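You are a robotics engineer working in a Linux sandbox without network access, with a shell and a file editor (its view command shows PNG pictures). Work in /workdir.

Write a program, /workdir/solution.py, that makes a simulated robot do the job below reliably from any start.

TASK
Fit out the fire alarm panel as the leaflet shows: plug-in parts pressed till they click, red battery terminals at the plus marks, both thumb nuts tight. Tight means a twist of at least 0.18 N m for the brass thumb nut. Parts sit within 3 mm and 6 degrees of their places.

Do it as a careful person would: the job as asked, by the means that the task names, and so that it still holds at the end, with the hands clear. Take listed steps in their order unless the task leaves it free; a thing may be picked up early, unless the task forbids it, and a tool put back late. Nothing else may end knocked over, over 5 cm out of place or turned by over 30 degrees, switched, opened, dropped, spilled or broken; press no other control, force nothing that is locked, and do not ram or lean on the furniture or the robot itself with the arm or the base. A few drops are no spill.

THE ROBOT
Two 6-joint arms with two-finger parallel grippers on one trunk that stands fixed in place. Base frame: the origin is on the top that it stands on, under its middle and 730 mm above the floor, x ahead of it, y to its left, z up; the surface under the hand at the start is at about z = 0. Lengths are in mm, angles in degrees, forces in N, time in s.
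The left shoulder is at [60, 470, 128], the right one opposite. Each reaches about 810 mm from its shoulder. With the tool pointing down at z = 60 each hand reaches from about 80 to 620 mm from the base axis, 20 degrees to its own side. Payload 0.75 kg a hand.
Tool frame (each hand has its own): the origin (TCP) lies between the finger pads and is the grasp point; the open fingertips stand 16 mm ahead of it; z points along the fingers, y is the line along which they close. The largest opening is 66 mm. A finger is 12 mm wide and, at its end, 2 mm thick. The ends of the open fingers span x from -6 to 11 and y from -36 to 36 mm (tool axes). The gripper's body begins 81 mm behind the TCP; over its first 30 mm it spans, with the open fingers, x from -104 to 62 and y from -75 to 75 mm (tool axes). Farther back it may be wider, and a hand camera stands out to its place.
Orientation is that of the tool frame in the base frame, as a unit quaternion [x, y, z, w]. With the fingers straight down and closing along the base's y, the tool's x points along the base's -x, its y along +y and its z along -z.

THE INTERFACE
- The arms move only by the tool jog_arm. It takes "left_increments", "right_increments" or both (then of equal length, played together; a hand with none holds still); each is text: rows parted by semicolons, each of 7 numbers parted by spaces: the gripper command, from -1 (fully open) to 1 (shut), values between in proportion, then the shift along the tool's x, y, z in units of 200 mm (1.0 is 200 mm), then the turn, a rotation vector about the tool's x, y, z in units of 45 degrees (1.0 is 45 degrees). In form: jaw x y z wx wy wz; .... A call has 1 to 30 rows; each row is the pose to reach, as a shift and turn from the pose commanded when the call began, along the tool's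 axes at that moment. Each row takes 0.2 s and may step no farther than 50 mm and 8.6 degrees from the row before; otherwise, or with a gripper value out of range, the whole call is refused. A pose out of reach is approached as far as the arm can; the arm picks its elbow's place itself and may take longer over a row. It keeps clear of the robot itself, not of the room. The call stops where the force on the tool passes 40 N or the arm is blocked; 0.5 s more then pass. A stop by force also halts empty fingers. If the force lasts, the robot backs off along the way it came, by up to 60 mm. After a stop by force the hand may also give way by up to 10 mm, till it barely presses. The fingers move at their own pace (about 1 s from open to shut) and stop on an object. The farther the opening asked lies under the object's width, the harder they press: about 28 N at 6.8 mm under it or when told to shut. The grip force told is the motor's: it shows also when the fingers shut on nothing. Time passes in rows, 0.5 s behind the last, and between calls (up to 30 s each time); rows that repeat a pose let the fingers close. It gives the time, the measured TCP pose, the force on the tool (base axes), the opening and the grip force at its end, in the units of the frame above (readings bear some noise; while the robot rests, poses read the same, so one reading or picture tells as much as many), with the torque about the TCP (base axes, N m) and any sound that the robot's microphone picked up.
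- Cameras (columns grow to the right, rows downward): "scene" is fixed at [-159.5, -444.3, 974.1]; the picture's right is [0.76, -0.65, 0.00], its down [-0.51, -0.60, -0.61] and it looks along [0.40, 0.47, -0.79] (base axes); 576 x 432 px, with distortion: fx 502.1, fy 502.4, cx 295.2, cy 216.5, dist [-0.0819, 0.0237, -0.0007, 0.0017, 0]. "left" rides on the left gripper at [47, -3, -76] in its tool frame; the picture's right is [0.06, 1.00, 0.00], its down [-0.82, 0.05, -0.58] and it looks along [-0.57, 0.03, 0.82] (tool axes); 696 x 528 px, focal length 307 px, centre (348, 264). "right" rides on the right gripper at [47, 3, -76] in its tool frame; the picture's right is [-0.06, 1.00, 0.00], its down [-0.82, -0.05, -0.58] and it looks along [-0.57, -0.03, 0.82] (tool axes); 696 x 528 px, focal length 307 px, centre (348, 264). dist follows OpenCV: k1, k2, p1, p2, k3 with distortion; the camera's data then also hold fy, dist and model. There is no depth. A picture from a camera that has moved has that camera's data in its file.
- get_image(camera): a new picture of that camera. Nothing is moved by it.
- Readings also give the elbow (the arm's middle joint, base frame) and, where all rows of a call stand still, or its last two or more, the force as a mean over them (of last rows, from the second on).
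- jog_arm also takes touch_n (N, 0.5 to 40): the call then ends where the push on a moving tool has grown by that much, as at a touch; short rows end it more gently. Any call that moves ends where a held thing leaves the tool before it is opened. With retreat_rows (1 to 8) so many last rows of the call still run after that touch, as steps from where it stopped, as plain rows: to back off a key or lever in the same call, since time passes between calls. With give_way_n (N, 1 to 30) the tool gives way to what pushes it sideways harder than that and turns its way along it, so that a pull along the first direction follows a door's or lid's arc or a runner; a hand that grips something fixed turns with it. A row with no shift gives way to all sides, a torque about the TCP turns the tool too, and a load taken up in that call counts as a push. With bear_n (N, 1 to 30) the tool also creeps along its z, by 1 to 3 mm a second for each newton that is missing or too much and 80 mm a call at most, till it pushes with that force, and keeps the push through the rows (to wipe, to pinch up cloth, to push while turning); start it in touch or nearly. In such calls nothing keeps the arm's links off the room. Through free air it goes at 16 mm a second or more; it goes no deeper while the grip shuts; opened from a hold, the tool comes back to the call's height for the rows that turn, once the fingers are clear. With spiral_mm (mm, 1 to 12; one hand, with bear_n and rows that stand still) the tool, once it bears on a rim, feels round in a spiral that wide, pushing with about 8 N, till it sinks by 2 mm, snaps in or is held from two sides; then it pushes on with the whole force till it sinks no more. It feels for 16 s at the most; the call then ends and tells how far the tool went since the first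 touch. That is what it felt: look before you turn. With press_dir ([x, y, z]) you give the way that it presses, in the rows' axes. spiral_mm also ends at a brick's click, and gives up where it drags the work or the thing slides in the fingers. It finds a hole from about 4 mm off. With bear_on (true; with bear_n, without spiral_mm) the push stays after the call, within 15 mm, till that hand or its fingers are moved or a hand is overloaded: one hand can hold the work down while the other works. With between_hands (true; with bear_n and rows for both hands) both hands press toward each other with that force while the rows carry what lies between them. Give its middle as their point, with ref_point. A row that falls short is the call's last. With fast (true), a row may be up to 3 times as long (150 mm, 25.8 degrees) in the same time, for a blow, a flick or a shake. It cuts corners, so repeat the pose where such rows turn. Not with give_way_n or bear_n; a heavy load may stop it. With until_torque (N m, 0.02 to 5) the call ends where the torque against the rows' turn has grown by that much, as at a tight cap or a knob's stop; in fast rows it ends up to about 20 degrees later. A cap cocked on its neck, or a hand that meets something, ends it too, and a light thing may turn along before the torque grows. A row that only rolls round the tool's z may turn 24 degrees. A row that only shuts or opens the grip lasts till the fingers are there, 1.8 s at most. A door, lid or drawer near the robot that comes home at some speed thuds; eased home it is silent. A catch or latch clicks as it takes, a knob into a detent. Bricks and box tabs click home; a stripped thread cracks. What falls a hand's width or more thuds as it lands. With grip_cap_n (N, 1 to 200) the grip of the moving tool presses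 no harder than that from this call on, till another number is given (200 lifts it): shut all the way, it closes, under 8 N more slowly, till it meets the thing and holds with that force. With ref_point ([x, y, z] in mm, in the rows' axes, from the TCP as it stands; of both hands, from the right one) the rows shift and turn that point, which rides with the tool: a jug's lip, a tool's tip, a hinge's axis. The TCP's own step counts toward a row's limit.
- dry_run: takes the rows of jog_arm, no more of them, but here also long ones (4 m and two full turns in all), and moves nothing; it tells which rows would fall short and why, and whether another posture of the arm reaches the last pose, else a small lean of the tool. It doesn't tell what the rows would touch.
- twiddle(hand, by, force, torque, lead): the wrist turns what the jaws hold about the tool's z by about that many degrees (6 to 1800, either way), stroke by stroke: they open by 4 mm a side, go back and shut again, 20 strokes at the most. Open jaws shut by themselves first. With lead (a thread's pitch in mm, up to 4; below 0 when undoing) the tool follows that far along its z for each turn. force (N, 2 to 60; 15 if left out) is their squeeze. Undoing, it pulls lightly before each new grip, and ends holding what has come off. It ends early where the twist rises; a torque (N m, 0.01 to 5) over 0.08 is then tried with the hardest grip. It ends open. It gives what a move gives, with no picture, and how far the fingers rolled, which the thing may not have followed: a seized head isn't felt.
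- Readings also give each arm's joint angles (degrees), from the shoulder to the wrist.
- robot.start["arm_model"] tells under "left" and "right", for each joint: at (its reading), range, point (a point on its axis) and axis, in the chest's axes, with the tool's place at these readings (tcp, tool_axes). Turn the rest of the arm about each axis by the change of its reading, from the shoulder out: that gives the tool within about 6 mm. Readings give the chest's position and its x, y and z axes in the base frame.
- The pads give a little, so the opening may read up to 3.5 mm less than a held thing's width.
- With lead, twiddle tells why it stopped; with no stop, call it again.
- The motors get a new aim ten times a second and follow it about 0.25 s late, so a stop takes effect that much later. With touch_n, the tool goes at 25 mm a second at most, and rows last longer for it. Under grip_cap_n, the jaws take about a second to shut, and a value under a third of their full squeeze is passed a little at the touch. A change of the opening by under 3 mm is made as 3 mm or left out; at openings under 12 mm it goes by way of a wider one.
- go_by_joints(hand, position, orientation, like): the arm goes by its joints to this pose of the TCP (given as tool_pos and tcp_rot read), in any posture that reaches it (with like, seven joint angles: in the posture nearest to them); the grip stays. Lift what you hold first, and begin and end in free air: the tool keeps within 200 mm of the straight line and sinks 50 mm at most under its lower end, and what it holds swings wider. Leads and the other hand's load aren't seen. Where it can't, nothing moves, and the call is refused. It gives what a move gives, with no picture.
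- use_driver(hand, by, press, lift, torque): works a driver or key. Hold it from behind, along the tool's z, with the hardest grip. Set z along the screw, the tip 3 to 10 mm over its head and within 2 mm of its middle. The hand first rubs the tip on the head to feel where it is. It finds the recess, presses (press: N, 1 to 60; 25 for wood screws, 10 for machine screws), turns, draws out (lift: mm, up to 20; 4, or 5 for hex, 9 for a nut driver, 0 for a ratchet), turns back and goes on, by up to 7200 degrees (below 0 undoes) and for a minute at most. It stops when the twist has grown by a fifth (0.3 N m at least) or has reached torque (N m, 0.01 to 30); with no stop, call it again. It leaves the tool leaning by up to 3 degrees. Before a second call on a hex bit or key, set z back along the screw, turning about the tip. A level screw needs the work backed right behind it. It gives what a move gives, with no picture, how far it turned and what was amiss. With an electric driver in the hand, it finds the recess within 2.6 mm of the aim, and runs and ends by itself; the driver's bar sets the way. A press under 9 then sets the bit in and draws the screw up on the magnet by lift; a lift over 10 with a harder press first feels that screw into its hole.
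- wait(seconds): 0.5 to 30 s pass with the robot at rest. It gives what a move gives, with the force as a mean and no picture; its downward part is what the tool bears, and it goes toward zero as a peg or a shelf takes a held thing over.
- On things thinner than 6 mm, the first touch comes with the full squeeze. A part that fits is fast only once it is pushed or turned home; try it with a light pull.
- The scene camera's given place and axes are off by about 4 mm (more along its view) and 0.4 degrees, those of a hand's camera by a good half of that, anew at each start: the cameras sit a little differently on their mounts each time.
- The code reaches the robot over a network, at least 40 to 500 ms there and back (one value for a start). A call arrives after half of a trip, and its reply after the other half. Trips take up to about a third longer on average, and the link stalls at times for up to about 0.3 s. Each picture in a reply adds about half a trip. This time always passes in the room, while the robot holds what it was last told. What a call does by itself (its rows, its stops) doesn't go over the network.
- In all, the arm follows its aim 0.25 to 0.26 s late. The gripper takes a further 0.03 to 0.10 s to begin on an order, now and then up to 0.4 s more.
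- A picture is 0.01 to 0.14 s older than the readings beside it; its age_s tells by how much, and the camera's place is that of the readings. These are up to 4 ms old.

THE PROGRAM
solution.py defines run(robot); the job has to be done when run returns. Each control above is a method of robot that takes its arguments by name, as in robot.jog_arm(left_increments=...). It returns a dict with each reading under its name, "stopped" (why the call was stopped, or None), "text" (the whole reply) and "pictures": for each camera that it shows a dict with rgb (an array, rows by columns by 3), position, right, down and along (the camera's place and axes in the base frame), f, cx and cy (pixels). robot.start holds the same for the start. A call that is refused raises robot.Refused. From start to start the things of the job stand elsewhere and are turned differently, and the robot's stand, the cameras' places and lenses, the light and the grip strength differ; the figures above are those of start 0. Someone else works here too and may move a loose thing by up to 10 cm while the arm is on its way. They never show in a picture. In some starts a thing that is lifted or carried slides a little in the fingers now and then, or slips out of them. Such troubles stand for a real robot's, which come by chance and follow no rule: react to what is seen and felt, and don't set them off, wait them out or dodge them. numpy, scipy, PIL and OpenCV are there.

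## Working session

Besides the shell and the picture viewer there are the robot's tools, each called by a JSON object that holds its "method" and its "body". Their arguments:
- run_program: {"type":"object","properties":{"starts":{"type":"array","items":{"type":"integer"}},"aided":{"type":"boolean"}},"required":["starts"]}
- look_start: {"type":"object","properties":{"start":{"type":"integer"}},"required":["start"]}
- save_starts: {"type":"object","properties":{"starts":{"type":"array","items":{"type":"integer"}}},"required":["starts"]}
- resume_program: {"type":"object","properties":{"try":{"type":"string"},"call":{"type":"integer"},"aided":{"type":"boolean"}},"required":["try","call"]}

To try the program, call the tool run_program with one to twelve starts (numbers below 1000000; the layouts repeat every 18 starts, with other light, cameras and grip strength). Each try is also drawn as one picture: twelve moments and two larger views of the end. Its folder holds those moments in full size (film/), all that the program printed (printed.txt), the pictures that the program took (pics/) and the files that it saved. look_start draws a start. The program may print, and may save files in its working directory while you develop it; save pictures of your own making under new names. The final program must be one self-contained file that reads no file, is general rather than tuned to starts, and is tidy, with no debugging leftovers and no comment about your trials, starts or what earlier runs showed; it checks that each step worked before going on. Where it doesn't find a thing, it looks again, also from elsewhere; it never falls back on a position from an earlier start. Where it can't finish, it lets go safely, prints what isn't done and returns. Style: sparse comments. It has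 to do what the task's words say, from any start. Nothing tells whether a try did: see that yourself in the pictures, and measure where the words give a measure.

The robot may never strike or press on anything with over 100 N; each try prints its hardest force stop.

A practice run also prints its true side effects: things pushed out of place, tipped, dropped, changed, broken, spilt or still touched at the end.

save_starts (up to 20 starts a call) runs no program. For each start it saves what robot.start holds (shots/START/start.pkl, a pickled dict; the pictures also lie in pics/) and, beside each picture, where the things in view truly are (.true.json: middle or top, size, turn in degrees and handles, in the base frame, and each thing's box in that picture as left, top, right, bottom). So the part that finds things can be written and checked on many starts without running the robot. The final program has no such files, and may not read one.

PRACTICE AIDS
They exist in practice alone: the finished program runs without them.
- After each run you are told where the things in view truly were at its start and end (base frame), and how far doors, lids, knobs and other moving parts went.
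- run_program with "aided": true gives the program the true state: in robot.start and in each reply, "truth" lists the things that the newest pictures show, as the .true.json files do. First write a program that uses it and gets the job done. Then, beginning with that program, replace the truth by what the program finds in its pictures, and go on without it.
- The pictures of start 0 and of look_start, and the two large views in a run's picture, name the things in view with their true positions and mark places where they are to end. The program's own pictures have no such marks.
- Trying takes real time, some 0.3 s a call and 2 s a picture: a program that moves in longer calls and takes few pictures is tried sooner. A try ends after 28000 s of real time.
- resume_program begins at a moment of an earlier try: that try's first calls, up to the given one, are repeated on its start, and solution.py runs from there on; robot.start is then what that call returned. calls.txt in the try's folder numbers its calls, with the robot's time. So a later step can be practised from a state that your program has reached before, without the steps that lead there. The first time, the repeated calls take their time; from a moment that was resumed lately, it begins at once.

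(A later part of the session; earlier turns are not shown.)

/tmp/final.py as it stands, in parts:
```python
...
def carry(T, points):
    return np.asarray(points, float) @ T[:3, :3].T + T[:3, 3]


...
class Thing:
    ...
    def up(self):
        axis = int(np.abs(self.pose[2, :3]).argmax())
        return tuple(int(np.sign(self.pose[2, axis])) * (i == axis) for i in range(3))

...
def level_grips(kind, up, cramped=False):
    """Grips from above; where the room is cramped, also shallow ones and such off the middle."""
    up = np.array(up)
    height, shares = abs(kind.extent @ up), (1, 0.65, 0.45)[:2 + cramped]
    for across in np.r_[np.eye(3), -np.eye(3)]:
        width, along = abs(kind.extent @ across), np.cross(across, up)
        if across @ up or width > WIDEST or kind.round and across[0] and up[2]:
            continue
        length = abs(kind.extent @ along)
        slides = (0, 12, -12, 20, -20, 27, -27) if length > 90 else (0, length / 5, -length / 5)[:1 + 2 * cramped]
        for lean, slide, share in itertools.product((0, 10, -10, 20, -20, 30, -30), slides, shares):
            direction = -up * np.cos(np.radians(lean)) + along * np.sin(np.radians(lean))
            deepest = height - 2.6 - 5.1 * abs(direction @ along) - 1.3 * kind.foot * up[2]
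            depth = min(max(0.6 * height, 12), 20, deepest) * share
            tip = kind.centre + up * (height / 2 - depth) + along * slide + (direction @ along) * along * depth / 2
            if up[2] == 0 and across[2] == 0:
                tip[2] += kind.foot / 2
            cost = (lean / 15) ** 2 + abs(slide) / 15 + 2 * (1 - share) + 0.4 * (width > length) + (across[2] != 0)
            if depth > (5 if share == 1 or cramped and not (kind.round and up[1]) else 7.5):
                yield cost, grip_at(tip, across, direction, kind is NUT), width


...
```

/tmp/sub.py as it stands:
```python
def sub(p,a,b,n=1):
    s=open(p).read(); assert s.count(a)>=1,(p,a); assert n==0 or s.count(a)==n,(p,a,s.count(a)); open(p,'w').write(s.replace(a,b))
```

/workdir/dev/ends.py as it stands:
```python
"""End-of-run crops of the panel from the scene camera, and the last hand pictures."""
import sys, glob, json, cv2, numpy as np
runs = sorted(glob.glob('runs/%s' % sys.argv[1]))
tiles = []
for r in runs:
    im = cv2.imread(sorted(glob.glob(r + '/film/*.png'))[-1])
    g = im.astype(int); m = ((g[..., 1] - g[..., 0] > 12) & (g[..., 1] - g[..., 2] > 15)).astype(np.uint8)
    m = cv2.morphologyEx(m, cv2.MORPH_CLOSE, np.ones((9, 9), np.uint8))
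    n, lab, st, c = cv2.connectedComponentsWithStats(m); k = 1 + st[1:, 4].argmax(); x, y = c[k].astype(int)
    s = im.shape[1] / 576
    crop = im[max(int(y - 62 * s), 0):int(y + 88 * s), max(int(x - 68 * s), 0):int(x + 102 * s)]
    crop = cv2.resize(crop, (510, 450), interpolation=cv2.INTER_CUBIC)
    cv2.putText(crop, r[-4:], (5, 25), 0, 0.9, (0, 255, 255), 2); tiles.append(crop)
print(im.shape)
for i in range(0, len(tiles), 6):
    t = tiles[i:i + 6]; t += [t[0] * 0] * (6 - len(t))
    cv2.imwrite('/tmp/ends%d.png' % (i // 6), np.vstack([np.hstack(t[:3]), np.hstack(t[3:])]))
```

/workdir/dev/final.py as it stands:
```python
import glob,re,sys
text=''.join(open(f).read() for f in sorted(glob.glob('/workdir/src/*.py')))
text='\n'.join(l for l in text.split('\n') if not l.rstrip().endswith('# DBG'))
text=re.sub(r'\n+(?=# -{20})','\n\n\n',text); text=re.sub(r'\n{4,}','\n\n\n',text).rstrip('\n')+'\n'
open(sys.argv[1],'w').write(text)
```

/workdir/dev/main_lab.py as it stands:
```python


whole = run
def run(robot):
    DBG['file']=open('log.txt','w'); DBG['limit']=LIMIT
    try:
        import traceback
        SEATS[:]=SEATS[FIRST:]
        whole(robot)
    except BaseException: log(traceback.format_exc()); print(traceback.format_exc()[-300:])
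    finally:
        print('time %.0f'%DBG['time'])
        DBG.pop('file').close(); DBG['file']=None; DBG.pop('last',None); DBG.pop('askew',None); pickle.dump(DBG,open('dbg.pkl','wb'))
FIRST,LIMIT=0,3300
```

```bash
cd /workdir && python3 - <<'EOF'
import sys
sys.path.insert(0,'dev')
from sub import sub
sub('src/50_plan.py', "            deepest = height - 2.6 - 5.1 * abs(direction @ along) - 1.3 * kind.foot * up[2]\n",
 "            deepest = height - 2.6 - 5.1 * abs(direction @ along) - (1.7 if kind.round else 1.3) * kind.foot * up[2]\n")
EOF
export OMP_NUM_THREADS=1 OPENBLAS_NUM_THREADS=1
dev/build.sh dev/main_lab.py && python3 dev/t_smoke.py 9 2>&1 | tail -3
python3 dev/final.py solution.py && python3 -m py_compile solution.py && python3 dev/lint.py solution.py; awk 'length>120' solution.py; diff solution.py old/final_025.py; cp solution.py old/final_026.py
python3 - <<'EOF'
import importlib.util, numpy as np
for f in ('old/final_025.py', 'solution.py'):
    spec = importlib.util.spec_from_file_location('S', f); S = importlib.util.module_from_spec(spec); spec.loader.exec_module(S)
    for k in (S.BUZZER, S.NUT, S.PLUG):
        g = sorted(S.level_grips(k, S.UPRIGHT), key=lambda o: o[0]); print(f, k.name, len(g), [round(float(S.carry(x[1], S.TIP)[2]), 1) for x in g[:1]], sorted({round(float(S.carry(x[1], S.TIP)[2]), 1) for x in g}))
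EOF
```

```text
Thumb nut tightened with 0.30 N m.
Thumb nut tightened with 0.30 N m.
534.8 286
unused in any_edge {'sides', 'steps'}
unused in outline {'steps'}
once: ['numpy']
attrs never read: set()
undefined: set()
1566c1566
<             deepest = height - 2.6 - 5.1 * abs(direction @ along) - (1.7 if kind.round else 1.3) * kind.foot * up[2]
---
>             deepest = height - 2.6 - 5.1 * abs(direction @ along) - 1.3 * kind.foot * up[2]
old/final_025.py buzzer 28 [10.7] [10.7, 11.6, 12.5, 13.3, 16.1, 16.6, 17.2, 17.7]
old/final_025.py thumb nut 28 [6.0] [4.9, 5.2, 5.6, 6.0, 6.4, 6.8, 7.2, 9.0, 9.4, 9.8, 10.2, 10.6, 11.0, 11.3]
old/final_025.py terminal plug 28 [10.7] [10.7, 11.6, 12.5, 13.3]
solution.py buzzer 20 [13.2] [13.2, 14.1, 15.0, 15.8, 17.7, 18.3]
solution.py thumb nut 28 [6.0] [4.9, 5.2, 5.6, 6.0, 6.4, 6.8, 7.2, 9.0, 9.4, 9.8, 10.2, 10.6, 11.0, 11.3]
solution.py terminal plug 28 [10.7] [10.7, 11.6, 12.5, 13.3]
```

{"method": "run_program", "body": {"starts": [1890,1891,1892,1893,1894,1895,1896,1897,1898,1899,1900,1901], "aided": false}}

```text
start 1890: the program ran to its end; ended at 1976 s after 829 calls; force stops 0; side effects: none; picture: runs/026_start1890/film.png
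truly, at the start (base frame, mm): standby battery middle [426.0, -213.0, 29.0], turned -86.0 degrees; standby battery middle [438.0, -320.0, 29.0], turned 113.0 degrees; red clamp bar middle [335.0, -273.0, 5.0], turned -78.0 degrees; red zone module middle [250.0, 251.0, 9.0], turned -86.0 degrees; green terminal plug middle [123.0, 151.0, 8.0], turned -147.0 degrees; yellow zone module middle [202.0, 421.0, 9.0], turned 10.0 degrees; green terminal plug middle [225.0, 95.0, 8.0], turned 14.0 degrees; green zone module middle [424.0, 292.0, 9.0], turned 109.0 degrees; green terminal plug middle [182.0, 168.0, 8.0], turned 94.0 degrees; blue zone module middle [361.0, 490.0, 9.0], turned 147.0 degrees; green terminal plug middle [201.0, 49.0, 8.0], turned -13.0 degrees; purple fuse middle [553.0, 421.0, 6.0], turned 35.0 degrees; orange fuse middle [492.0, 272.0, 6.0], turned -148.0 degrees; brown fuse middle [333.0, 308.0, 6.0], turned 118.0 degrees; white relay middle [288.0, 320.0, 11.0], turned 90.0 degrees; white relay middle [582.0, 315.0, 11.0], turned -14.0 degrees
truly, at the end (base frame, mm): standby battery middle [391.0, -29.0, 33.0], turned -90.0 degrees; standby battery middle [391.0, -74.0, 32.0], turned -90.0 degrees; red clamp bar middle [390.0, -52.0, 61.0], turned -90.0 degrees; red zone module middle [445.0, 182.0, 30.0], turned -90.0 degrees; green terminal plug middle [388.0, 182.0, 21.0], turned -90.0 degrees; yellow zone module middle [445.0, 142.0, 30.0], turned -89.0 degrees; green terminal plug middle [388.0, 62.0, 21.0], turned -89.0 degrees; green zone module middle [445.0, 102.0, 30.0], turned 90.0 degrees; green terminal plug middle [388.0, 142.0, 21.0], turned 90.0 degrees; blue zone module middle [445.0, 62.0, 30.0], turned -90.0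 degrees; green terminal plug middle [388.0, 102.0, 21.0], turned -89.0 degrees; purple fuse middle [332.0, 180.0, 26.0], turned -89.0 degrees; orange fuse middle [332.0, 152.0, 26.0], turned 90.0 degrees; brown fuse middle [332.0, 124.0, 26.0], turned 90.0 degrees; white relay middle [332.0, 37.0, 28.0], turned 90.0 degrees; white relay middle [332.0, 78.0, 28.0], turned 90.0 degrees
Taking a new grip because the fingers have missed the thumb nut.
Thumb nut tightened with 0.27 N m.
Thumb nut tightened with 0.32 N m.
Thumb nut tightened with 0.30 N m.
The panel is fitted out.

start 1891: the program ran to its end; ended at 1781 s after 862 calls; force stops 0; side effects: none; picture: runs/026_start1891/film.png
truly, at the start (base frame, mm): standby battery middle [441.0, -256.0, 29.0], turned 136.0 degrees; standby battery middle [270.0, -269.0, 29.0], turned 30.0 degrees; red clamp bar middle [355.0, -316.0, 5.0], turned 99.0 degrees; red zone module middle [506.0, 342.0, 9.0], turned 133.0 degrees; green terminal plug middle [258.0, 201.0, 8.0], turned -83.0 degrees; yellow zone module middle [438.0, 247.0, 9.0], turned -121.0 degrees; green terminal plug middle [251.0, 75.0, 8.0], turned -121.0 degrees; green zone module middle [179.0, 335.0, 9.0], turned -172.0 degrees; green terminal plug middle [160.0, 11.0, 8.0], turned -175.0 degrees; blue zone module middle [186.0, 181.0, 9.0], turned -57.0 degrees; green terminal plug middle [209.0, -56.0, 8.0], turned 30.0 degrees; purple fuse middle [122.0, 262.0, 6.0], turned 135.0 degrees; orange fuse middle [275.0, 334.0, 6.0], turned 114.0 degrees; brown fuse middle [259.0, 397.0, 6.0], turned 9.0 degrees; white relay middle [533.0, 270.0, 11.0], turned 35.0 degrees; white relay middle [322.0, 227.0, 11.0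], turned -36.0 degrees
truly, at the end (base frame, mm): standby battery middle [391.0, -80.0, 33.0], turned -90.0 degrees; standby battery middle [390.0, -125.0, 32.0], turned -90.0 degrees; red clamp bar middle [390.0, -103.0, 61.0], turned 89.0 degrees; red zone module middle [445.0, 132.0, 30.0], turned 90.0 degrees; green terminal plug middle [388.0, 132.0, 21.0], turned -90.0 degrees; yellow zone module middle [445.0, 92.0, 30.0], turned 90.0 degrees; green terminal plug middle [388.0, 12.0, 21.0], turned 90.0 degrees; green zone module middle [445.0, 52.0, 30.0], turned -90.0 degrees; green terminal plug middle [388.0, 92.0, 21.0], turned 90.0 degrees; blue zone module middle [445.0, 12.0, 30.0], turned 90.0 degrees; green terminal plug middle [388.0, 52.0, 21.0], turned -90.0 degrees; purple fuse middle [332.0, 130.0, 26.0], turned -90.0 degrees; orange fuse middle [332.0, 102.0, 26.0], turned 91.0 degrees; brown fuse middle [332.0, 74.0, 26.0], turned -89.0 degrees; white relay middle [332.0, 28.0, 28.0], turned 90.0 degrees; white relay middle [332.0, -13.0, 28.0], turned 90.0 degrees
Trying again because the left arm was stopped in row 5 (left hand): the held thing left the tool; the commanded pose is now the measured one.
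Trying again because the hand does not get to the fuse cover.
Thumb nut tightened with 0.28 N m.
Thumb nut tightened with 0.32 N m.
Thumb nut tightened with 0.28 N m.
The panel is fitted out.

start 1892: the program ran to its end; ended at 1605 s after 780 calls; force stops 0; side effects: none; picture: runs/026_start1892/film.png
truly, at the start (base frame, mm): standby battery middle [448.0, -240.0, 29.0], turned -176.0 degrees; standby battery middle [545.0, -307.0, 29.0], turned 49.0 degrees; red clamp bar middle [378.0, -338.0, 5.0], turned 85.0 degrees; red zone module middle [158.0, 26.0, 9.0], turned -82.0 degrees; green terminal plug middle [242.0, 144.0, 11.0], turned -105.0 degrees; yellow zone module middle [222.0, 207.0, 9.0], turned -112.0 degrees; green terminal plug middle [223.0, 50.0, 8.0], turned 140.0 degrees; green zone module middle [498.0, 363.0, 9.0], turned 0.0 degrees; green terminal plug middle [212.0, -35.0, 8.0], turned 175.0 degrees; blue zone module middle [240.0, 388.0, 9.0], turned -36.0 degrees; green terminal plug middle [230.0, -84.0, 8.0], turned 120.0 degrees; purple fuse middle [331.0, 259.0, 6.0], turned 69.0 degrees; orange fuse middle [416.0, 256.0, 6.0], turned -173.0 degrees; brown fuse middle [384.0, 363.0, 6.0], turned -105.0 degrees; white relay middle [480.0, 281.0, 11.0], turned 85.0 degrees; white relay middle [183.0, 311.0, 11.0], turned 94.0 degrees
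truly, at the end (base frame, mm): standby battery middle [391.0, -80.0, 33.0], turned -90.0 degrees; standby battery middle [391.0, -125.0, 32.0], turned -90.0 degrees; red clamp bar middle [389.0, -103.0, 61.0], turned 90.0 degrees; red zone module middle [445.0, 132.0, 30.0], turned 90.0 degrees; green terminal plug middle [388.0, 12.0, 21.0], turned -91.0 degrees; yellow zone module middle [445.0, 92.0, 30.0], turned -89.0 degrees; green terminal plug middle [388.0, 52.0, 21.0], turned 90.0 degrees; green zone module middle [445.0, 52.0, 30.0], turned 91.0 degrees; green terminal plug middle [388.0, 92.0, 21.0], turned 90.0 degrees; blue zone module middle [445.0, 12.0, 30.0], turned 90.0 degrees; green terminal plug middle [388.0, 132.0, 21.0], turned -90.0 degrees; purple fuse middle [332.0, 130.0, 26.0], turned 89.0 degrees; orange fuse middle [332.0, 102.0, 26.0], turned -90.0 degrees; brown fuse middle [332.0, 74.0, 26.0], turned 91.0 degrees; white relay middle [332.0, -13.0, 28.0], turned 90.0 degrees; white relay middle [332.0, 28.0, 28.0], turned 90.0 degrees
Trying again because the terminal plug is not where it was.
Thumb nut tightened with 0.27 N m.
Thumb nut tightened with 0.30 N m.
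Thumb nut tightened with 0.27 N m.
The panel is fitted out.

start 1893: the program ran to its end; ended at 1867 s after 873 calls; force stops 0; side effects: none; picture: runs/026_start1893/film.png
truly, at the start (base frame, mm): standby battery middle [406.0, -231.0, 29.0], turned -134.0 degrees; standby battery middle [536.0, -284.0, 29.0], turned -154.0 degrees; red clamp bar middle [214.0, -263.0, 5.0], turned -86.0 degrees; red zone module middle [399.0, 232.0, 9.0], turned -146.0 degrees; green terminal plug middle [129.0, 190.0, 8.0], turned -15.0 degrees; yellow zone module middle [484.0, 273.0, 9.0], turned -149.0 degrees; green terminal plug middle [219.0, 29.0, 8.0], turned 145.0 degrees; green zone module middle [397.0, 449.0, 9.0], turned 161.0 degrees; green terminal plug middle [263.0, 31.0, 8.0], turned -146.0 degrees; blue zone module middle [211.0, 232.0, 9.0], turned -65.0 degrees; green terminal plug middle [203.0, -79.0, 8.0], turned -95.0 degrees; purple fuse middle [574.0, 344.0, 6.0], turned 37.0 degrees; orange fuse middle [462.0, 347.0, 6.0], turned 132.0 degrees; brown fuse middle [296.0, 363.0, 6.0], turned -61.0 degrees; white relay middle [318.0, 293.0, 11.0], turned -165.0 degrees; white relay middle [205.0, 315.0, 11.0], turned -84.0 degrees
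truly, at the end (base frame, mm): standby battery middle [391.0, -79.0, 33.0], turned -90.0 degrees; standby battery middle [391.0, -125.0, 32.0], turned -90.0 degrees; red clamp bar middle [390.0, -102.0, 61.0], turned -90.0 degrees; red zone module middle [445.0, 132.0, 30.0], turned 90.0 degrees; green terminal plug middle [388.0, 132.0, 21.0], turned 90.0 degrees; yellow zone module middle [445.0, 92.0, 30.0], turned 90.0 degrees; green terminal plug middle [388.0, 12.0, 21.0], turned -90.0 degrees; green zone module middle [445.0, 52.0, 30.0], turned -90.0 degrees; green terminal plug middle [388.0, 52.0, 21.0], turned -90.0 degrees; blue zone module middle [445.0, 12.0, 30.0], turned -90.0 degrees; green terminal plug middle [388.0, 92.0, 21.0], turned -90.0 degrees; purple fuse middle [332.0, 130.0, 26.0], turned 90.0 degrees; orange fuse middle [332.0, 102.0, 26.0], turned 90.0 degrees; brown fuse middle [332.0, 74.0, 26.0], turned -90.0 degrees; white relay middle [332.0, -13.0, 28.0], turned -90.0 degrees; white relay middle [332.0, 28.0, 28.0], turned -90.0 degrees
Thumb nut tightened with 0.27 N m.
Thumb nut tightened with 0.34 N m.
Thumb nut tightened with 0.28 N m.
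Thumb nut tightened with 0.28 N m.
The panel is fitted out.

start 1894: the program ran to its end; ended at 1660 s after 827 calls; force stops 0; side effects: none; picture: runs/026_start1894/film.png
truly, at the start (base frame, mm): standby battery middle [418.0, -212.0, 29.0], turned -60.0 degrees; standby battery middle [405.0, -281.0, 29.0], turned -84.0 degrees; red clamp bar middle [321.0, -277.0, 5.0], turned -89.0 degrees; red zone module middle [330.0, 350.0, 9.0], turned -140.0 degrees; green terminal plug middle [129.0, 42.0, 8.0], turned 6.0 degrees; yellow zone module middle [213.0, 441.0, 9.0], turned 135.0 degrees; green terminal plug middle [79.0, 45.0, 8.0], turned 95.0 degrees; green zone module middle [230.0, 218.0, 9.0], turned 121.0 degrees; green terminal plug middle [233.0, 150.0, 8.0], turned -164.0 degrees; blue zone module middle [427.0, 339.0, 9.0], turned -3.0 degrees; green terminal plug middle [153.0, -32.0, 8.0], turned 3.0 degrees; purple fuse middle [329.0, 272.0, 6.0], turned -29.0 degrees; orange fuse middle [257.0, 316.0, 6.0], turned -127.0 degrees; brown fuse middle [490.0, 384.0, 6.0], turned 141.0 degrees; white relay middle [454.0, 248.0, 11.0], turned 111.0 degrees; white relay middle [250.0, -22.0, 11.0], turned -128.0 degrees
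truly, at the end (base frame, mm): standby battery middle [391.0, -80.0, 33.0], turned -90.0 degrees; standby battery middle [390.0, -125.0, 32.0], turned -90.0 degrees; red clamp bar middle [391.0, -103.0, 61.0], turned -90.0 degrees; red zone module middle [445.0, 132.0, 30.0], turned -90.0 degrees; green terminal plug middle [388.0, 92.0, 21.0], turned -91.0 degrees; yellow zone module middle [445.0, 92.0, 30.0], turned -90.0 degrees; green terminal plug middle [388.0, 132.0, 21.0], turned -90.0 degrees; green zone module middle [445.0, 52.0, 30.0], turned 90.0 degrees; green terminal plug middle [388.0, 12.0, 21.0], turned 90.0 degrees; blue zone module middle [445.0, 12.0, 30.0], turned 90.0 degrees; green terminal plug middle [388.0, 52.0, 21.0], turned -90.0 degrees; purple fuse middle [332.0, 130.0, 26.0], turned 90.0 degrees; orange fuse middle [332.0, 102.0, 26.0], turned -90.0 degrees; brown fuse middle [332.0, 74.0, 26.0], turned 91.0 degrees; white relay middle [332.0, 28.0, 28.0], turned 90.0 degrees; white relay middle [332.0, -13.0, 28.0], turned -90.0 degrees
Trying again because the left arm was stopped in row 1 (left hand): the held thing left the tool; the commanded pose is now the measured one.
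Trying again because the left arm was stopped in row 1 (left hand): the held thing left the tool; the commanded pose is now the measured one.
Thumb nut tightened with 0.27 N m.
Thumb nut tightened with 0.36 N m.
Thumb nut tightened with 0.33 N m.
The panel is fitted out.

start 1895: the program ran to its end; ended at 2051 s after 863 calls; force stops 0; side effects: none; picture: runs/026_start1895/film.png
truly, at the start (base frame, mm): standby battery middle [393.0, -219.0, 29.0], turned -88.0 degrees; standby battery middle [373.0, -315.0, 29.0], turned 141.0 degrees; red clamp bar middle [562.0, -330.0, 5.0], turned 8.0 degrees; red zone module middle [185.0, 348.0, 9.0], turned -83.0 degrees; green terminal plug middle [259.0, 132.0, 8.0], turned -9.0 degrees; yellow zone module middle [410.0, 258.0, 9.0], turned 172.0 degrees; green terminal plug middle [210.0, 104.0, 8.0], turned -8.0 degrees; green zone module middle [294.0, 255.0, 9.0], turned -93.0 degrees; green terminal plug middle [245.0, -122.0, 8.0], turned -14.0 degrees; blue zone module middle [98.0, 94.0, 9.0], turned 99.0 degrees; green terminal plug middle [173.0, -4.0, 8.0], turned 140.0 degrees; purple fuse middle [381.0, 384.0, 6.0], turned 37.0 degrees; orange fuse middle [103.0, 252.0, 6.0], turned 107.0 degrees; brown fuse middle [517.0, 258.0, 6.0], turned -146.0 degrees; white relay middle [457.0, 333.0, 11.0], turned -103.0 degrees; white relay middle [513.0, -75.0, 11.0], turned 98.0 degrees
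truly, at the end (base frame, mm): standby battery middle [389.0, -81.0, 33.0], turned -90.0 degrees; standby battery middle [390.0, -125.0, 32.0], turned -90.0 degrees; red clamp bar middle [389.0, -103.0, 61.0], turned 90.0 degrees; red zone module middle [445.0, 132.0, 30.0], turned -90.0 degrees; green terminal plug middle [388.0, 12.0, 21.0], turned 89.0 degrees; yellow zone module middle [445.0, 92.0, 30.0], turned 90.0 degrees; green terminal plug middle [388.0, 52.0, 21.0], turned -90.0 degrees; green zone module middle [445.0, 52.0, 30.0], turned -90.0 degrees; green terminal plug middle [388.0, 92.0, 21.0], turned 90.0 degrees; blue zone module middle [445.0, 12.0, 30.0], turned 90.0 degrees; green terminal plug middle [388.0, 132.0, 21.0], turned -90.0 degrees; purple fuse middle [332.0, 130.0, 26.0], turned 90.0 degrees; orange fuse middle [332.0, 102.0, 26.0], turned -90.0 degrees; brown fuse middle [332.0, 74.0, 26.0], turned 90.0 degrees; white relay middle [332.0, 28.0, 28.0], turned -90.0 degrees; white relay middle [332.0, -13.0, 28.0], turned -89.0 degrees
Trying again because the terminal plug is not where it was.
Thumb nut tightened with 0.27 N m.
Thumb nut tightened with 0.30 N m.
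Thumb nut tightened with 0.28 N m.
The panel is fitted out.

start 1896: the program ran to its end; ended at 1856 s after 915 calls; force stops 0; side effects: none; picture: runs/026_start1896/film.png
truly, at the start (base frame, mm): standby battery middle [371.0, -93.0, 29.0], turned -78.0 degrees; standby battery middle [357.0, -200.0, 29.0], turned 146.0 degrees; red clamp bar middle [97.0, -137.0, 5.0], turned -54.0 degrees; red zone module middle [440.0, 443.0, 9.0], turned 146.0 degrees; green terminal plug middle [83.0, 136.0, 8.0], turned -95.0 degrees; yellow zone module middle [330.0, 413.0, 9.0], turned -147.0 degrees; green terminal plug middle [205.0, 243.0, 8.0], turned 50.0 degrees; green zone module middle [490.0, 455.0, 9.0], turned -177.0 degrees; green terminal plug middle [175.0, 43.0, 8.0], turned -44.0 degrees; blue zone module middle [57.0, 312.0, 9.0], turned -18.0 degrees; green terminal plug middle [137.0, 93.0, 8.0], turned 165.0 degrees; purple fuse middle [243.0, 519.0, 6.0], turned -106.0 degrees; orange fuse middle [248.0, 382.0, 6.0], turned -177.0 degrees; brown fuse middle [155.0, 359.0, 6.0], turned 41.0 degrees; white relay middle [306.0, 570.0, 11.0], turned 113.0 degrees; white relay middle [254.0, 439.0, 11.0], turned 134.0 degrees
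truly, at the end (base frame, mm): standby battery middle [340.0, 70.0, 33.0], turned -90.0 degrees; standby battery middle [340.0, 24.0, 32.0], turned -90.0 degrees; red clamp bar middle [340.0, 48.0, 61.0], turned -90.0 degrees; red zone module middle [395.0, 282.0, 30.0], turned 90.0 degrees; green terminal plug middle [338.0, 282.0, 21.0], turned 90.0 degrees; yellow zone module middle [395.0, 242.0, 30.0], turned 90.0 degrees; green terminal plug middle [338.0, 162.0, 21.0], turned 90.0 degrees; green zone module middle [395.0, 202.0, 30.0], turned -91.0 degrees; green terminal plug middle [338.0, 242.0, 21.0], turned 90.0 degrees; blue zone module middle [395.0, 162.0, 30.0], turned 90.0 degrees; green terminal plug middle [338.0, 202.0, 21.0], turned 90.0 degrees; purple fuse middle [282.0, 280.0, 26.0], turned 90.0 degrees; orange fuse middle [282.0, 252.0, 26.0], turned -90.0 degrees; brown fuse middle [282.0, 224.0, 26.0], turned -90.0 degrees; white relay middle [282.0, 178.0, 28.0], turned -90.0 degrees; white relay middle [282.0, 137.0, 28.0], turned -90.0 degrees
Trying again because the terminal plug is not where it was.
Trying again because the hand does not get to the brown fuse.
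Trying again because the hand does not get to the brown fuse.
Thumb nut tightened with 0.27 N m.
Thumb nut tightened with 0.34 N m.
Thumb nut tightened with 0.29 N m.
The panel is fitted out.

start 1897: the program ran to its end; ended at 2017 s after 888 calls; force stops 0; side effects: none; picture: runs/026_start1897/film.png
truly, at the start (base frame, mm): standby battery middle [345.0, -257.0, 29.0], turned -174.0 degrees; standby battery middle [508.0, -326.0, 29.0], turned -92.0 degrees; red clamp bar middle [278.0, -286.0, 5.0], turned -103.0 degrees; red zone module middle [380.0, 278.0, 9.0], turned 69.0 degrees; green terminal plug middle [182.0, 60.0, 8.0], turned -103.0 degrees; yellow zone module middle [533.0, 244.0, 9.0], turned -166.0 degrees; green terminal plug middle [256.0, 91.0, 8.0], turned 8.0 degrees; green zone module middle [397.0, 409.0, 9.0], turned 171.0 degrees; green terminal plug middle [175.0, -54.0, 8.0], turned -88.0 degrees; blue zone module middle [183.0, 221.0, 9.0], turned 37.0 degrees; green terminal plug middle [276.0, -55.0, 11.0], turned -92.0 degrees; purple fuse middle [313.0, 193.0, 6.0], turned 6.0 degrees; orange fuse middle [118.0, 153.0, 6.0], turned 65.0 degrees; brown fuse middle [525.0, 362.0, 6.0], turned 141.0 degrees; white relay middle [126.0, 101.0, 11.0], turned 7.0 degrees; white relay middle [186.0, 112.0, 11.0], turned -77.0 degrees
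truly, at the end (base frame, mm): standby battery middle [391.0, -79.0, 33.0], turned -90.0 degrees; standby battery middle [389.0, -125.0, 32.0], turned -90.0 degrees; red clamp bar middle [390.0, -102.0, 61.0], turned -91.0 degrees; red zone module middle [445.0, 132.0, 30.0], turned 90.0 degrees; green terminal plug middle [388.0, 92.0, 21.0], turned -90.0 degrees; yellow zone module middle [445.0, 92.0, 30.0], turned 90.0 degrees; green terminal plug middle [388.0, 52.0, 21.0], turned -89.0 degrees; green zone module middle [445.0, 52.0, 30.0], turned 90.0 degrees; green terminal plug middle [388.0, 132.0, 21.0], turned -90.0 degrees; blue zone module middle [445.0, 12.0, 30.0], turned 90.0 degrees; green terminal plug middle [388.0, 12.0, 21.0], turned -90.0 degrees; purple fuse middle [332.0, 130.0, 26.0], turned 90.0 degrees; orange fuse middle [332.0, 102.0, 26.0], turned -89.0 degrees; brown fuse middle [332.0, 74.0, 26.0], turned -89.0 degrees; white relay middle [332.0, 28.0, 28.0], turned 90.0 degrees; white relay middle [332.0, -13.0, 28.0], turned -90.0 degrees
Thumb nut tightened with 0.29 N m.
Thumb nut tightened with 0.31 N m.
Thumb nut tightened with 0.28 N m.
The panel is fitted out.

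start 1898: the program ran to its end; ended at 1919 s after 917 calls; force stops 0; side effects: none; picture: runs/026_start1898/film.png
truly, at the start (base frame, mm): standby battery middle [411.0, -268.0, 29.0], turned 26.0 degrees; standby battery middle [306.0, -355.0, 29.0], turned 6.0 degrees; red clamp bar middle [112.0, -175.0, 5.0], turned 67.0 degrees; red zone module middle [398.0, 315.0, 9.0], turned 105.0 degrees; green terminal plug middle [203.0, 127.0, 8.0], turned -2.0 degrees; yellow zone module middle [443.0, 225.0, 9.0], turned 88.0 degrees; green terminal plug middle [216.0, 42.0, 8.0], turned -94.0 degrees; green zone module middle [558.0, 288.0, 9.0], turned -171.0 degrees; green terminal plug middle [161.0, 107.0, 8.0], turned -107.0 degrees; blue zone module middle [231.0, 190.0, 9.0], turned -7.0 degrees; green terminal plug middle [152.0, -57.0, 8.0], turned -164.0 degrees; purple fuse middle [232.0, -55.0, 6.0], turned 43.0 degrees; orange fuse middle [351.0, 431.0, 6.0], turned -106.0 degrees; brown fuse middle [204.0, 366.0, 6.0], turned -102.0 degrees; white relay middle [484.0, 315.0, 11.0], turned -123.0 degrees; white relay middle [205.0, 310.0, 11.0], turned 3.0 degrees
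truly, at the end (base frame, mm): standby battery middle [391.0, -79.0, 33.0], turned -90.0 degrees; standby battery middle [389.0, -125.0, 32.0], turned -90.0 degrees; red clamp bar middle [391.0, -102.0, 61.0], turned 90.0 degrees; red zone module middle [445.0, 132.0, 30.0], turned 90.0 degrees; green terminal plug middle [388.0, 52.0, 21.0], turned -90.0 degrees; yellow zone module middle [445.0, 92.0, 30.0], turned 90.0 degrees; green terminal plug middle [388.0, 12.0, 21.0], turned -90.0 degrees; green zone module middle [445.0, 52.0, 30.0], turned 91.0 degrees; green terminal plug middle [388.0, 92.0, 21.0], turned -90.0 degrees; blue zone module middle [445.0, 12.0, 30.0], turned 91.0 degrees; green terminal plug middle [388.0, 132.0, 21.0], turned -90.0 degrees; purple fuse middle [332.0, 130.0, 26.0], turned -90.0 degrees; orange fuse middle [332.0, 102.0, 26.0], turned -89.0 degrees; brown fuse middle [332.0, 74.0, 26.0], turned -90.0 degrees; white relay middle [332.0, 28.0, 28.0], turned -90.0 degrees; white relay middle [332.0, -13.0, 28.0], turned 90.0 degrees
Trying again because the left arm was stopped in row 13 (left hand): the held thing left the tool; the commanded pose is now the measured one.
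Trying again because the hand does not get to the brown fuse.
Trying again because the hand does not get to the brown fuse.
Trying again because the hand does not get to the brown fuse.
Trying again because the orange fuse is not where it was.
Trying again because the buzzer is not where it was.
Trying again because the buzzer is not where it was.
Trying again because the right arm was stopped in row 5 (right hand): the held thing left the tool; the commanded pose is now the measured one.
Thumb nut tightened with 0.33 N m.
Thumb nut tightened with 0.27 N m.
Thumb nut tightened with 0.28 N m.
The panel is fitted out.

start 1899: the program ran to its end; ended at 1991 s after 885 calls; force stops 0; side effects: none; picture: runs/026_start1899/film.png
truly, at the start (base frame, mm): standby battery middle [305.0, -285.0, 29.0], turned -176.0 degrees; standby battery middle [469.0, -235.0, 29.0], turned -30.0 degrees; red clamp bar middle [196.0, -290.0, 5.0], turned -25.0 degrees; red zone module middle [262.0, 354.0, 9.0], turned -41.0 degrees; green terminal plug middle [227.0, 95.0, 8.0], turned -128.0 degrees; yellow zone module middle [618.0, 412.0, 9.0], turned 136.0 degrees; green terminal plug middle [258.0, -16.0, 8.0], turned -131.0 degrees; green zone module middle [258.0, 210.0, 9.0], turned -103.0 degrees; green terminal plug middle [228.0, -89.0, 8.0], turned -171.0 degrees; blue zone module middle [62.0, 204.0, 9.0], turned -138.0 degrees; green terminal plug middle [176.0, 37.0, 8.0], turned 26.0 degrees; purple fuse middle [437.0, 196.0, 6.0], turned 93.0 degrees; orange fuse middle [473.0, 451.0, 6.0], turned -90.0 degrees; brown fuse middle [152.0, 82.0, 6.0], turned 14.0 degrees; white relay middle [112.0, 131.0, 11.0], turned -93.0 degrees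; white relay middle [450.0, 248.0, 11.0], turned -142.0 degrees
truly, at the end (base frame, mm): standby battery middle [391.0, -125.0, 32.0], turned -90.0 degrees; standby battery middle [391.0, -79.0, 33.0], turned -90.0 degrees; red clamp bar middle [391.0, -102.0, 61.0], turned 90.0 degrees; red zone module middle [445.0, 132.0, 30.0], turned -90.0 degrees; green terminal plug middle [388.0, 52.0, 21.0], turned 91.0 degrees; yellow zone module middle [445.0, 92.0, 30.0], turned -90.0 degrees; green terminal plug middle [388.0, 12.0, 21.0], turned -90.0 degrees; green zone module middle [445.0, 52.0, 30.0], turned -90.0 degrees; green terminal plug middle [388.0, 132.0, 21.0], turned 90.0 degrees; blue zone module middle [445.0, 12.0, 30.0], turned -90.0 degrees; green terminal plug middle [388.0, 92.0, 21.0], turned 90.0 degrees; purple fuse middle [332.0, 130.0, 26.0], turned 90.0 degrees; orange fuse middle [332.0, 102.0, 26.0], turned -89.0 degrees; brown fuse middle [332.0, 74.0, 26.0], turned 90.0 degrees; white relay middle [332.0, -13.0, 28.0], turned 91.0 degrees; white relay middle [332.0, 28.0, 28.0], turned 90.0 degrees
Trying again because the left arm was stopped in row 5 (left hand): the held thing left the tool; the commanded pose is now the measured one.
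Thumb nut tightened with 0.31 N m.
Thumb nut tightened with 0.30 N m.
Thumb nut tightened with 0.27 N m.
The panel is fitted out.

start 1900: the program ran to its end; ended at 2176 s after 953 calls; force stops 0; side effects: none; picture: runs/026_start1900/film.png
truly, at the start (base frame, mm): standby battery middle [392.0, -234.0, 29.0], turned -133.0 degrees; standby battery middle [372.0, -346.0, 29.0], turned -32.0 degrees; red clamp bar middle [276.0, -305.0, 5.0], turned 59.0 degrees; red zone module middle [553.0, 209.0, 9.0], turned -34.0 degrees; green terminal plug middle [261.0, 191.0, 8.0], turned 156.0 degrees; yellow zone module middle [240.0, 248.0, 9.0], turned -173.0 degrees; green terminal plug middle [258.0, 75.0, 8.0], turned 58.0 degrees; green zone module middle [153.0, 322.0, 9.0], turned -52.0 degrees; green terminal plug middle [248.0, -89.0, 8.0], turned 98.0 degrees; green terminal plug middle [226.0, -13.0, 8.0], turned -34.0 degrees; purple fuse middle [349.0, 316.0, 6.0], turned 140.0 degrees; orange fuse middle [490.0, 272.0, 6.0], turned 175.0 degrees; brown fuse middle [144.0, 167.0, 6.0], turned 163.0 degrees; white relay middle [97.0, 85.0, 11.0], turned -175.0 degrees; white relay middle [393.0, 251.0, 11.0], turned 89.0 degrees; black buzzer middle [326.0, 219.0, 11.0], turned -20.0 degrees
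truly, at the end (base frame, mm): standby battery middle [391.0, -124.0, 32.0], turned -90.0 degrees; standby battery middle [391.0, -79.0, 33.0], turned -90.0 degrees; red clamp bar middle [391.0, -103.0, 61.0], turned 90.0 degrees; red zone module middle [445.0, 132.0, 30.0], turned -89.0 degrees; green terminal plug middle [388.0, 92.0, 21.0], turned 90.0 degrees; yellow zone module middle [445.0, 92.0, 30.0], turned -89.0 degrees; green terminal plug middle [388.0, 52.0, 21.0], turned 90.0 degrees; green zone module middle [445.0, 52.0, 30.0], turned -90.0 degrees; green terminal plug middle [388.0, 132.0, 21.0], turned -90.0 degrees; blue zone module middle [445.0, 12.0, 30.0], turned -90.0 degrees; green terminal plug middle [388.0, 12.0, 21.0], turned -90.0 degrees; purple fuse middle [332.0, 130.0, 26.0], turned 91.0 degrees; orange fuse middle [332.0, 102.0, 26.0], turned 90.0 degrees; brown fuse middle [332.0, 74.0, 26.0], turned 91.0 degrees; white relay middle [332.0, -13.0, 28.0], turned -90.0 degrees; white relay middle [332.0, 28.0, 28.0], turned 91.0 degrees
Trying again because the terminal plug is not where it was.
Trying again because the left arm was stopped in row 13 (left hand): the held thing left the tool; the commanded pose is now the measured one.
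Trying again because the green zone module is not where it was.
Trying again because the left arm was stopped in row 7 (left hand): the held thing left the tool; the commanded pose is now the measured one.
Thumb nut tightened with 0.32 N m.
Thumb nut tightened with 0.33 N m.
Thumb nut tightened with 0.32 N m.
The panel is fitted out.

start 1901: the program ran to its end; ended at 1687 s after 810 calls; force stops 0; side effects: none; picture: runs/026_start1901/film.png
truly, at the start (base frame, mm): standby battery middle [364.0, -213.0, 29.0], turned -86.0 degrees; standby battery middle [486.0, -274.0, 29.0], turned -124.0 degrees; red clamp bar middle [218.0, -252.0, 5.0], turned -2.0 degrees; red zone module middle [438.0, 290.0, 9.0], turned 19.0 degrees; green terminal plug middle [140.0, 129.0, 8.0], turned 49.0 degrees; yellow zone module middle [241.0, 199.0, 9.0], turned -83.0 degrees; green terminal plug middle [219.0, 77.0, 8.0], turned 87.0 degrees; green zone module middle [344.0, 453.0, 9.0], turned -164.0 degrees; green terminal plug middle [253.0, -21.0, 8.0], turned -141.0 degrees; blue zone module middle [325.0, 217.0, 9.0], turned -102.0 degrees; green terminal plug middle [132.0, -60.0, 8.0], turned 102.0 degrees; purple fuse middle [176.0, 78.0, 6.0], turned 100.0 degrees; orange fuse middle [462.0, 215.0, 6.0], turned 65.0 degrees; brown fuse middle [257.0, 262.0, 6.0], turned -88.0 degrees; white relay middle [586.0, 342.0, 11.0], turned 60.0 degrees; white relay middle [342.0, 339.0, 11.0], turned 105.0 degrees
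truly, at the end (base frame, mm): standby battery middle [390.0, -81.0, 33.0], turned -90.0 degrees; standby battery middle [390.0, -125.0, 32.0], turned -90.0 degrees; red clamp bar middle [389.0, -103.0, 61.0], turned 90.0 degrees; red zone module middle [445.0, 132.0, 30.0], turned 90.0 degrees; green terminal plug middle [388.0, 92.0, 21.0], turned -90.0 degrees; yellow zone module middle [445.0, 92.0, 30.0], turned -90.0 degrees; green terminal plug middle [388.0, 52.0, 21.0], turned 90.0 degrees; green zone module middle [445.0, 52.0, 30.0], turned -90.0 degrees; green terminal plug middle [388.0, 12.0, 21.0], turned -90.0 degrees; blue zone module middle [445.0, 12.0, 30.0], turned 90.0 degrees; green terminal plug middle [388.0, 132.0, 21.0], turned -91.0 degrees; purple fuse middle [332.0, 130.0, 26.0], turned -90.0 degrees; orange fuse middle [332.0, 102.0, 26.0], turned 90.0 degrees; brown fuse middle [332.0, 74.0, 26.0], turned -90.0 degrees; white relay middle [332.0, 28.0, 28.0], turned -89.0 degrees; white relay middle [332.0, -13.0, 28.0], turned 90.0 degrees
Thumb nut tightened with 0.26 N m.
Thumb nut tightened with 0.28 N m.
Thumb nut tightened with 0.27 N m.
The panel is fitted out.
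```

```bash
cd /workdir && cmp solution.py old/final_026.py && cmp solution.py runs/026_start1901/solution.py && sed -i 's/int(y - 62 \* s)/int(y - 85 * s)/; s/int(y + 88 \* s)/int(y + 85 * s)/; s/int(x - 68 \* s)/int(x - 85 * s)/; s/int(x + 102 \* s)/int(x + 108 * s)/' dev/ends.py && python3 dev/ends.py '026_*'
```

```text
(400, 640, 3)
```

View /tmp/ends0.png

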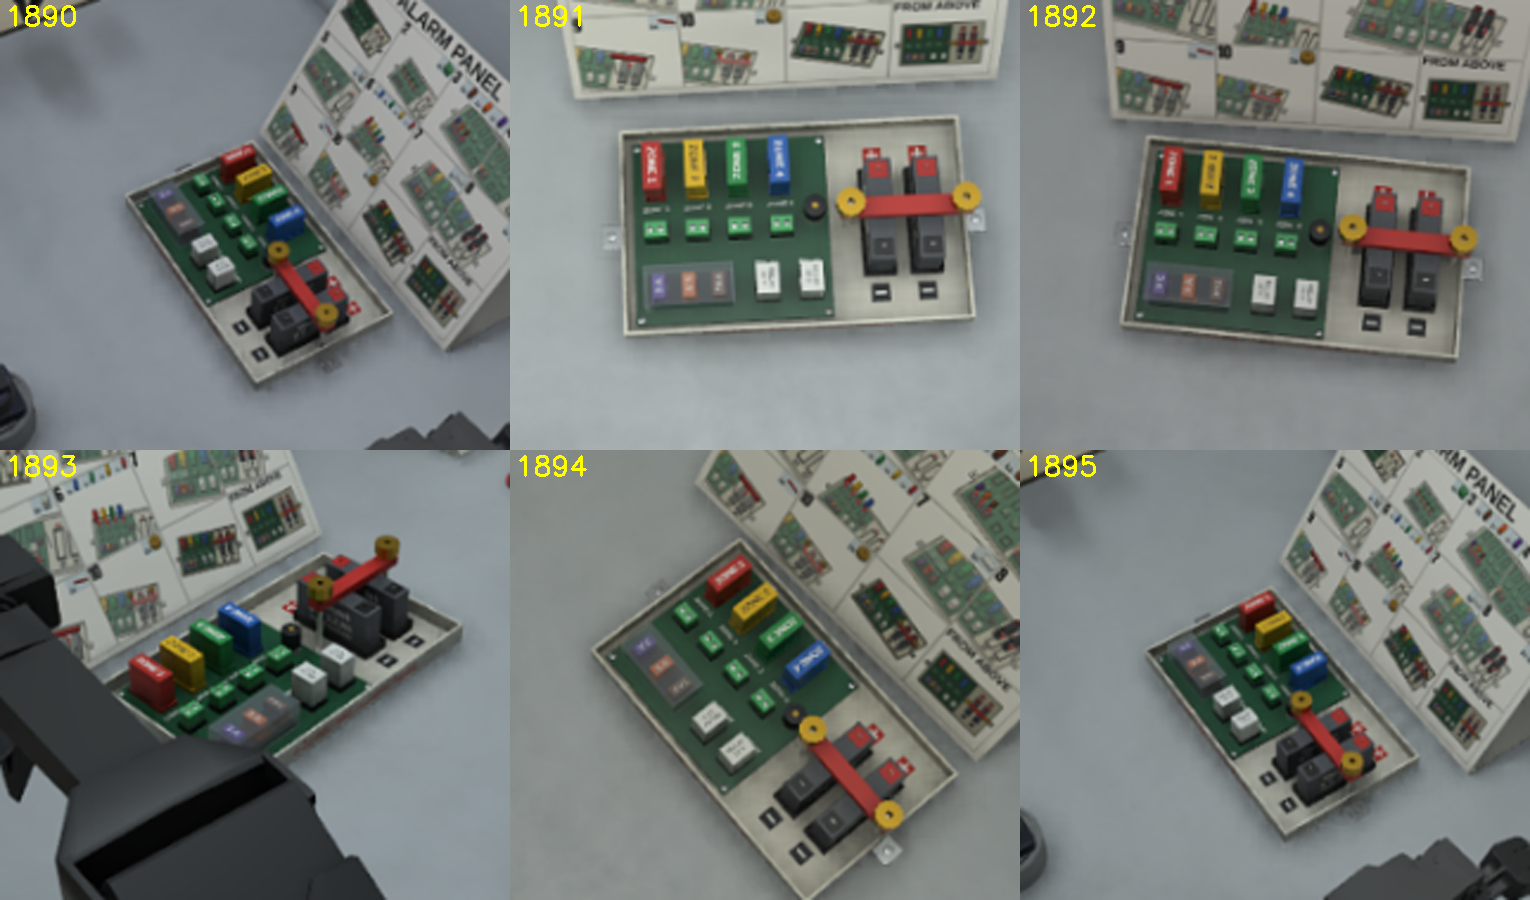

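View /tmp/ends1.png

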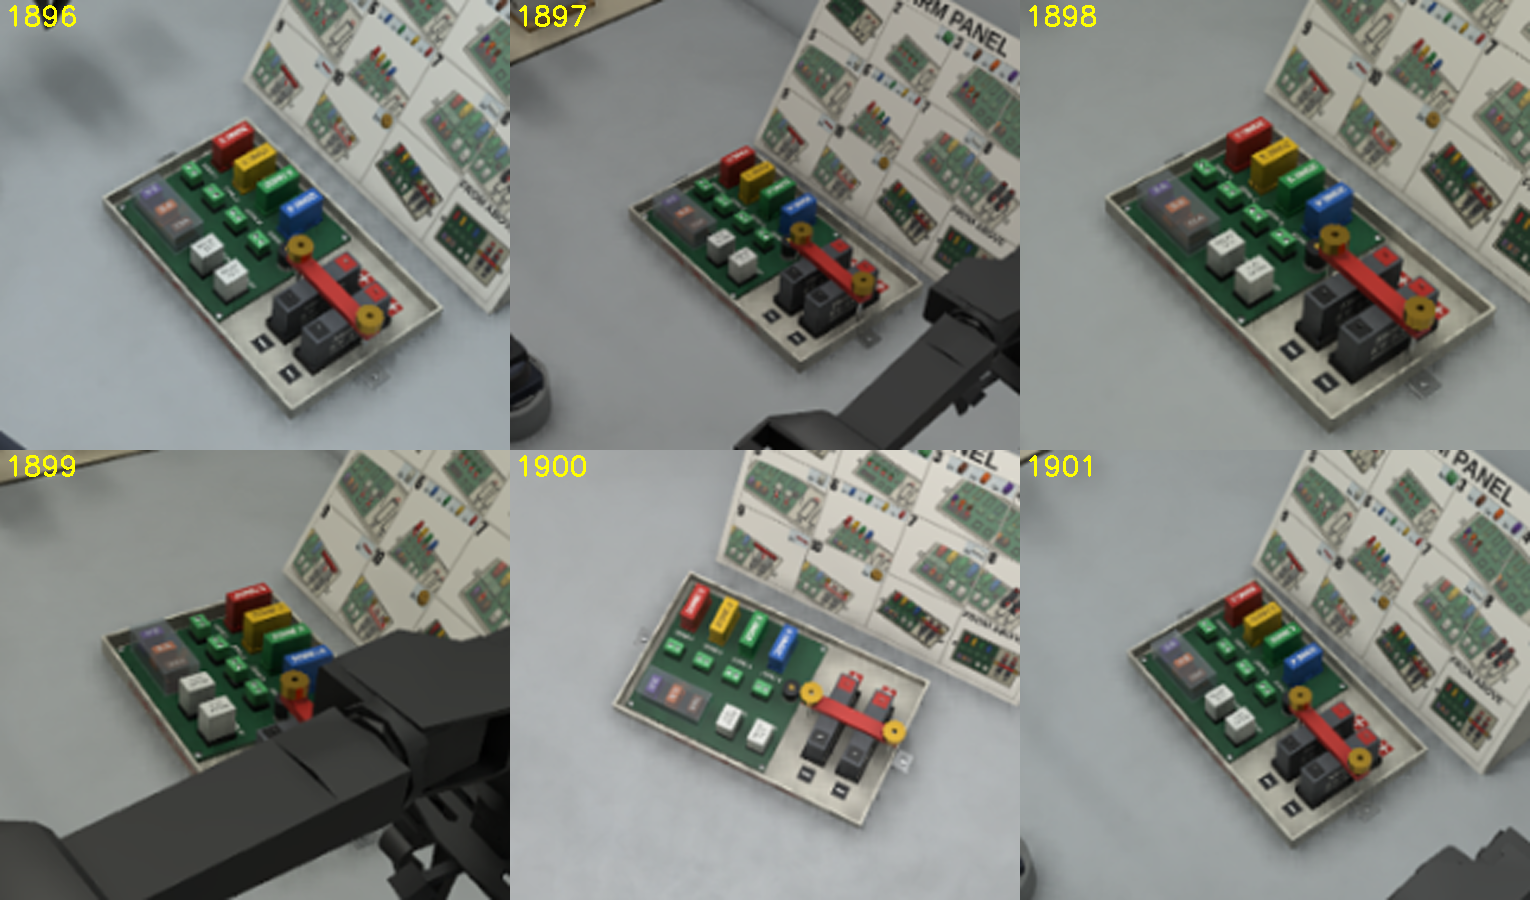

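```bash
cd /workdir && python3 - <<'EOF'
import glob, cv2, numpy as np
def pics(s): return sorted(glob.glob('runs/026_start%d/pics/*.png' % s), key=lambda p: int(p.split('/')[-1].split('_')[0]))
def tile(p, label):
    im = cv2.resize(cv2.imread(p)[:300], (522, 225), interpolation=cv2.INTER_AREA)
    cv2.putText(im, label + ' ' + p.split('/')[-1][:-4], (300, 22), 0, 0.7, (0, 255, 255), 2); return im
tiles = [tile(pics(s)[-2], str(s)) for s in (1890, 1895, 1896, 1897, 1898, 1899, 1901)]
tiles += [tile(pics(1899)[-1], '1899'), tile(pics(1896)[-5], '1896')]
cv2.imwrite('/tmp/m.png', np.vstack([np.hstack(tiles[i:i + 3]) for i in range(0, 9, 3)]))
EOF
for d in runs/026_*; do echo ${d: -4} slips $(grep -c "left the tool" $d/printed.txt) notwhere $(grep -c "not where it was" $d/printed.txt) reach $(grep -c "does not get to" $d/printed.txt) nut $(grep -c "missed the thumb" $d/printed.txt); done; cat runs/026_*/printed.txt | grep -o "0\.[0-9]* N m" | sort | sed -n '1p;$p'
```

```text
1890 slips 0 notwhere 0 reach 0 nut 1
1891 slips 1 notwhere 0 reach 1 nut 0
1892 slips 0 notwhere 1 reach 0 nut 0
1893 slips 0 notwhere 0 reach 0 nut 0
1894 slips 2 notwhere 0 reach 0 nut 0
1895 slips 0 notwhere 1 reach 0 nut 0
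1896 slips 0 notwhere 1 reach 2 nut 0
1897 slips 0 notwhere 0 reach 0 nut 0
1898 slips 2 notwhere 3 reach 3 nut 0
1899 slips 1 notwhere 0 reach 0 nut 0
1900 slips 2 notwhere 2 reach 0 nut 0
1901 slips 0 notwhere 0 reach 0 nut 0
0.26 N m
0.36 N m
```

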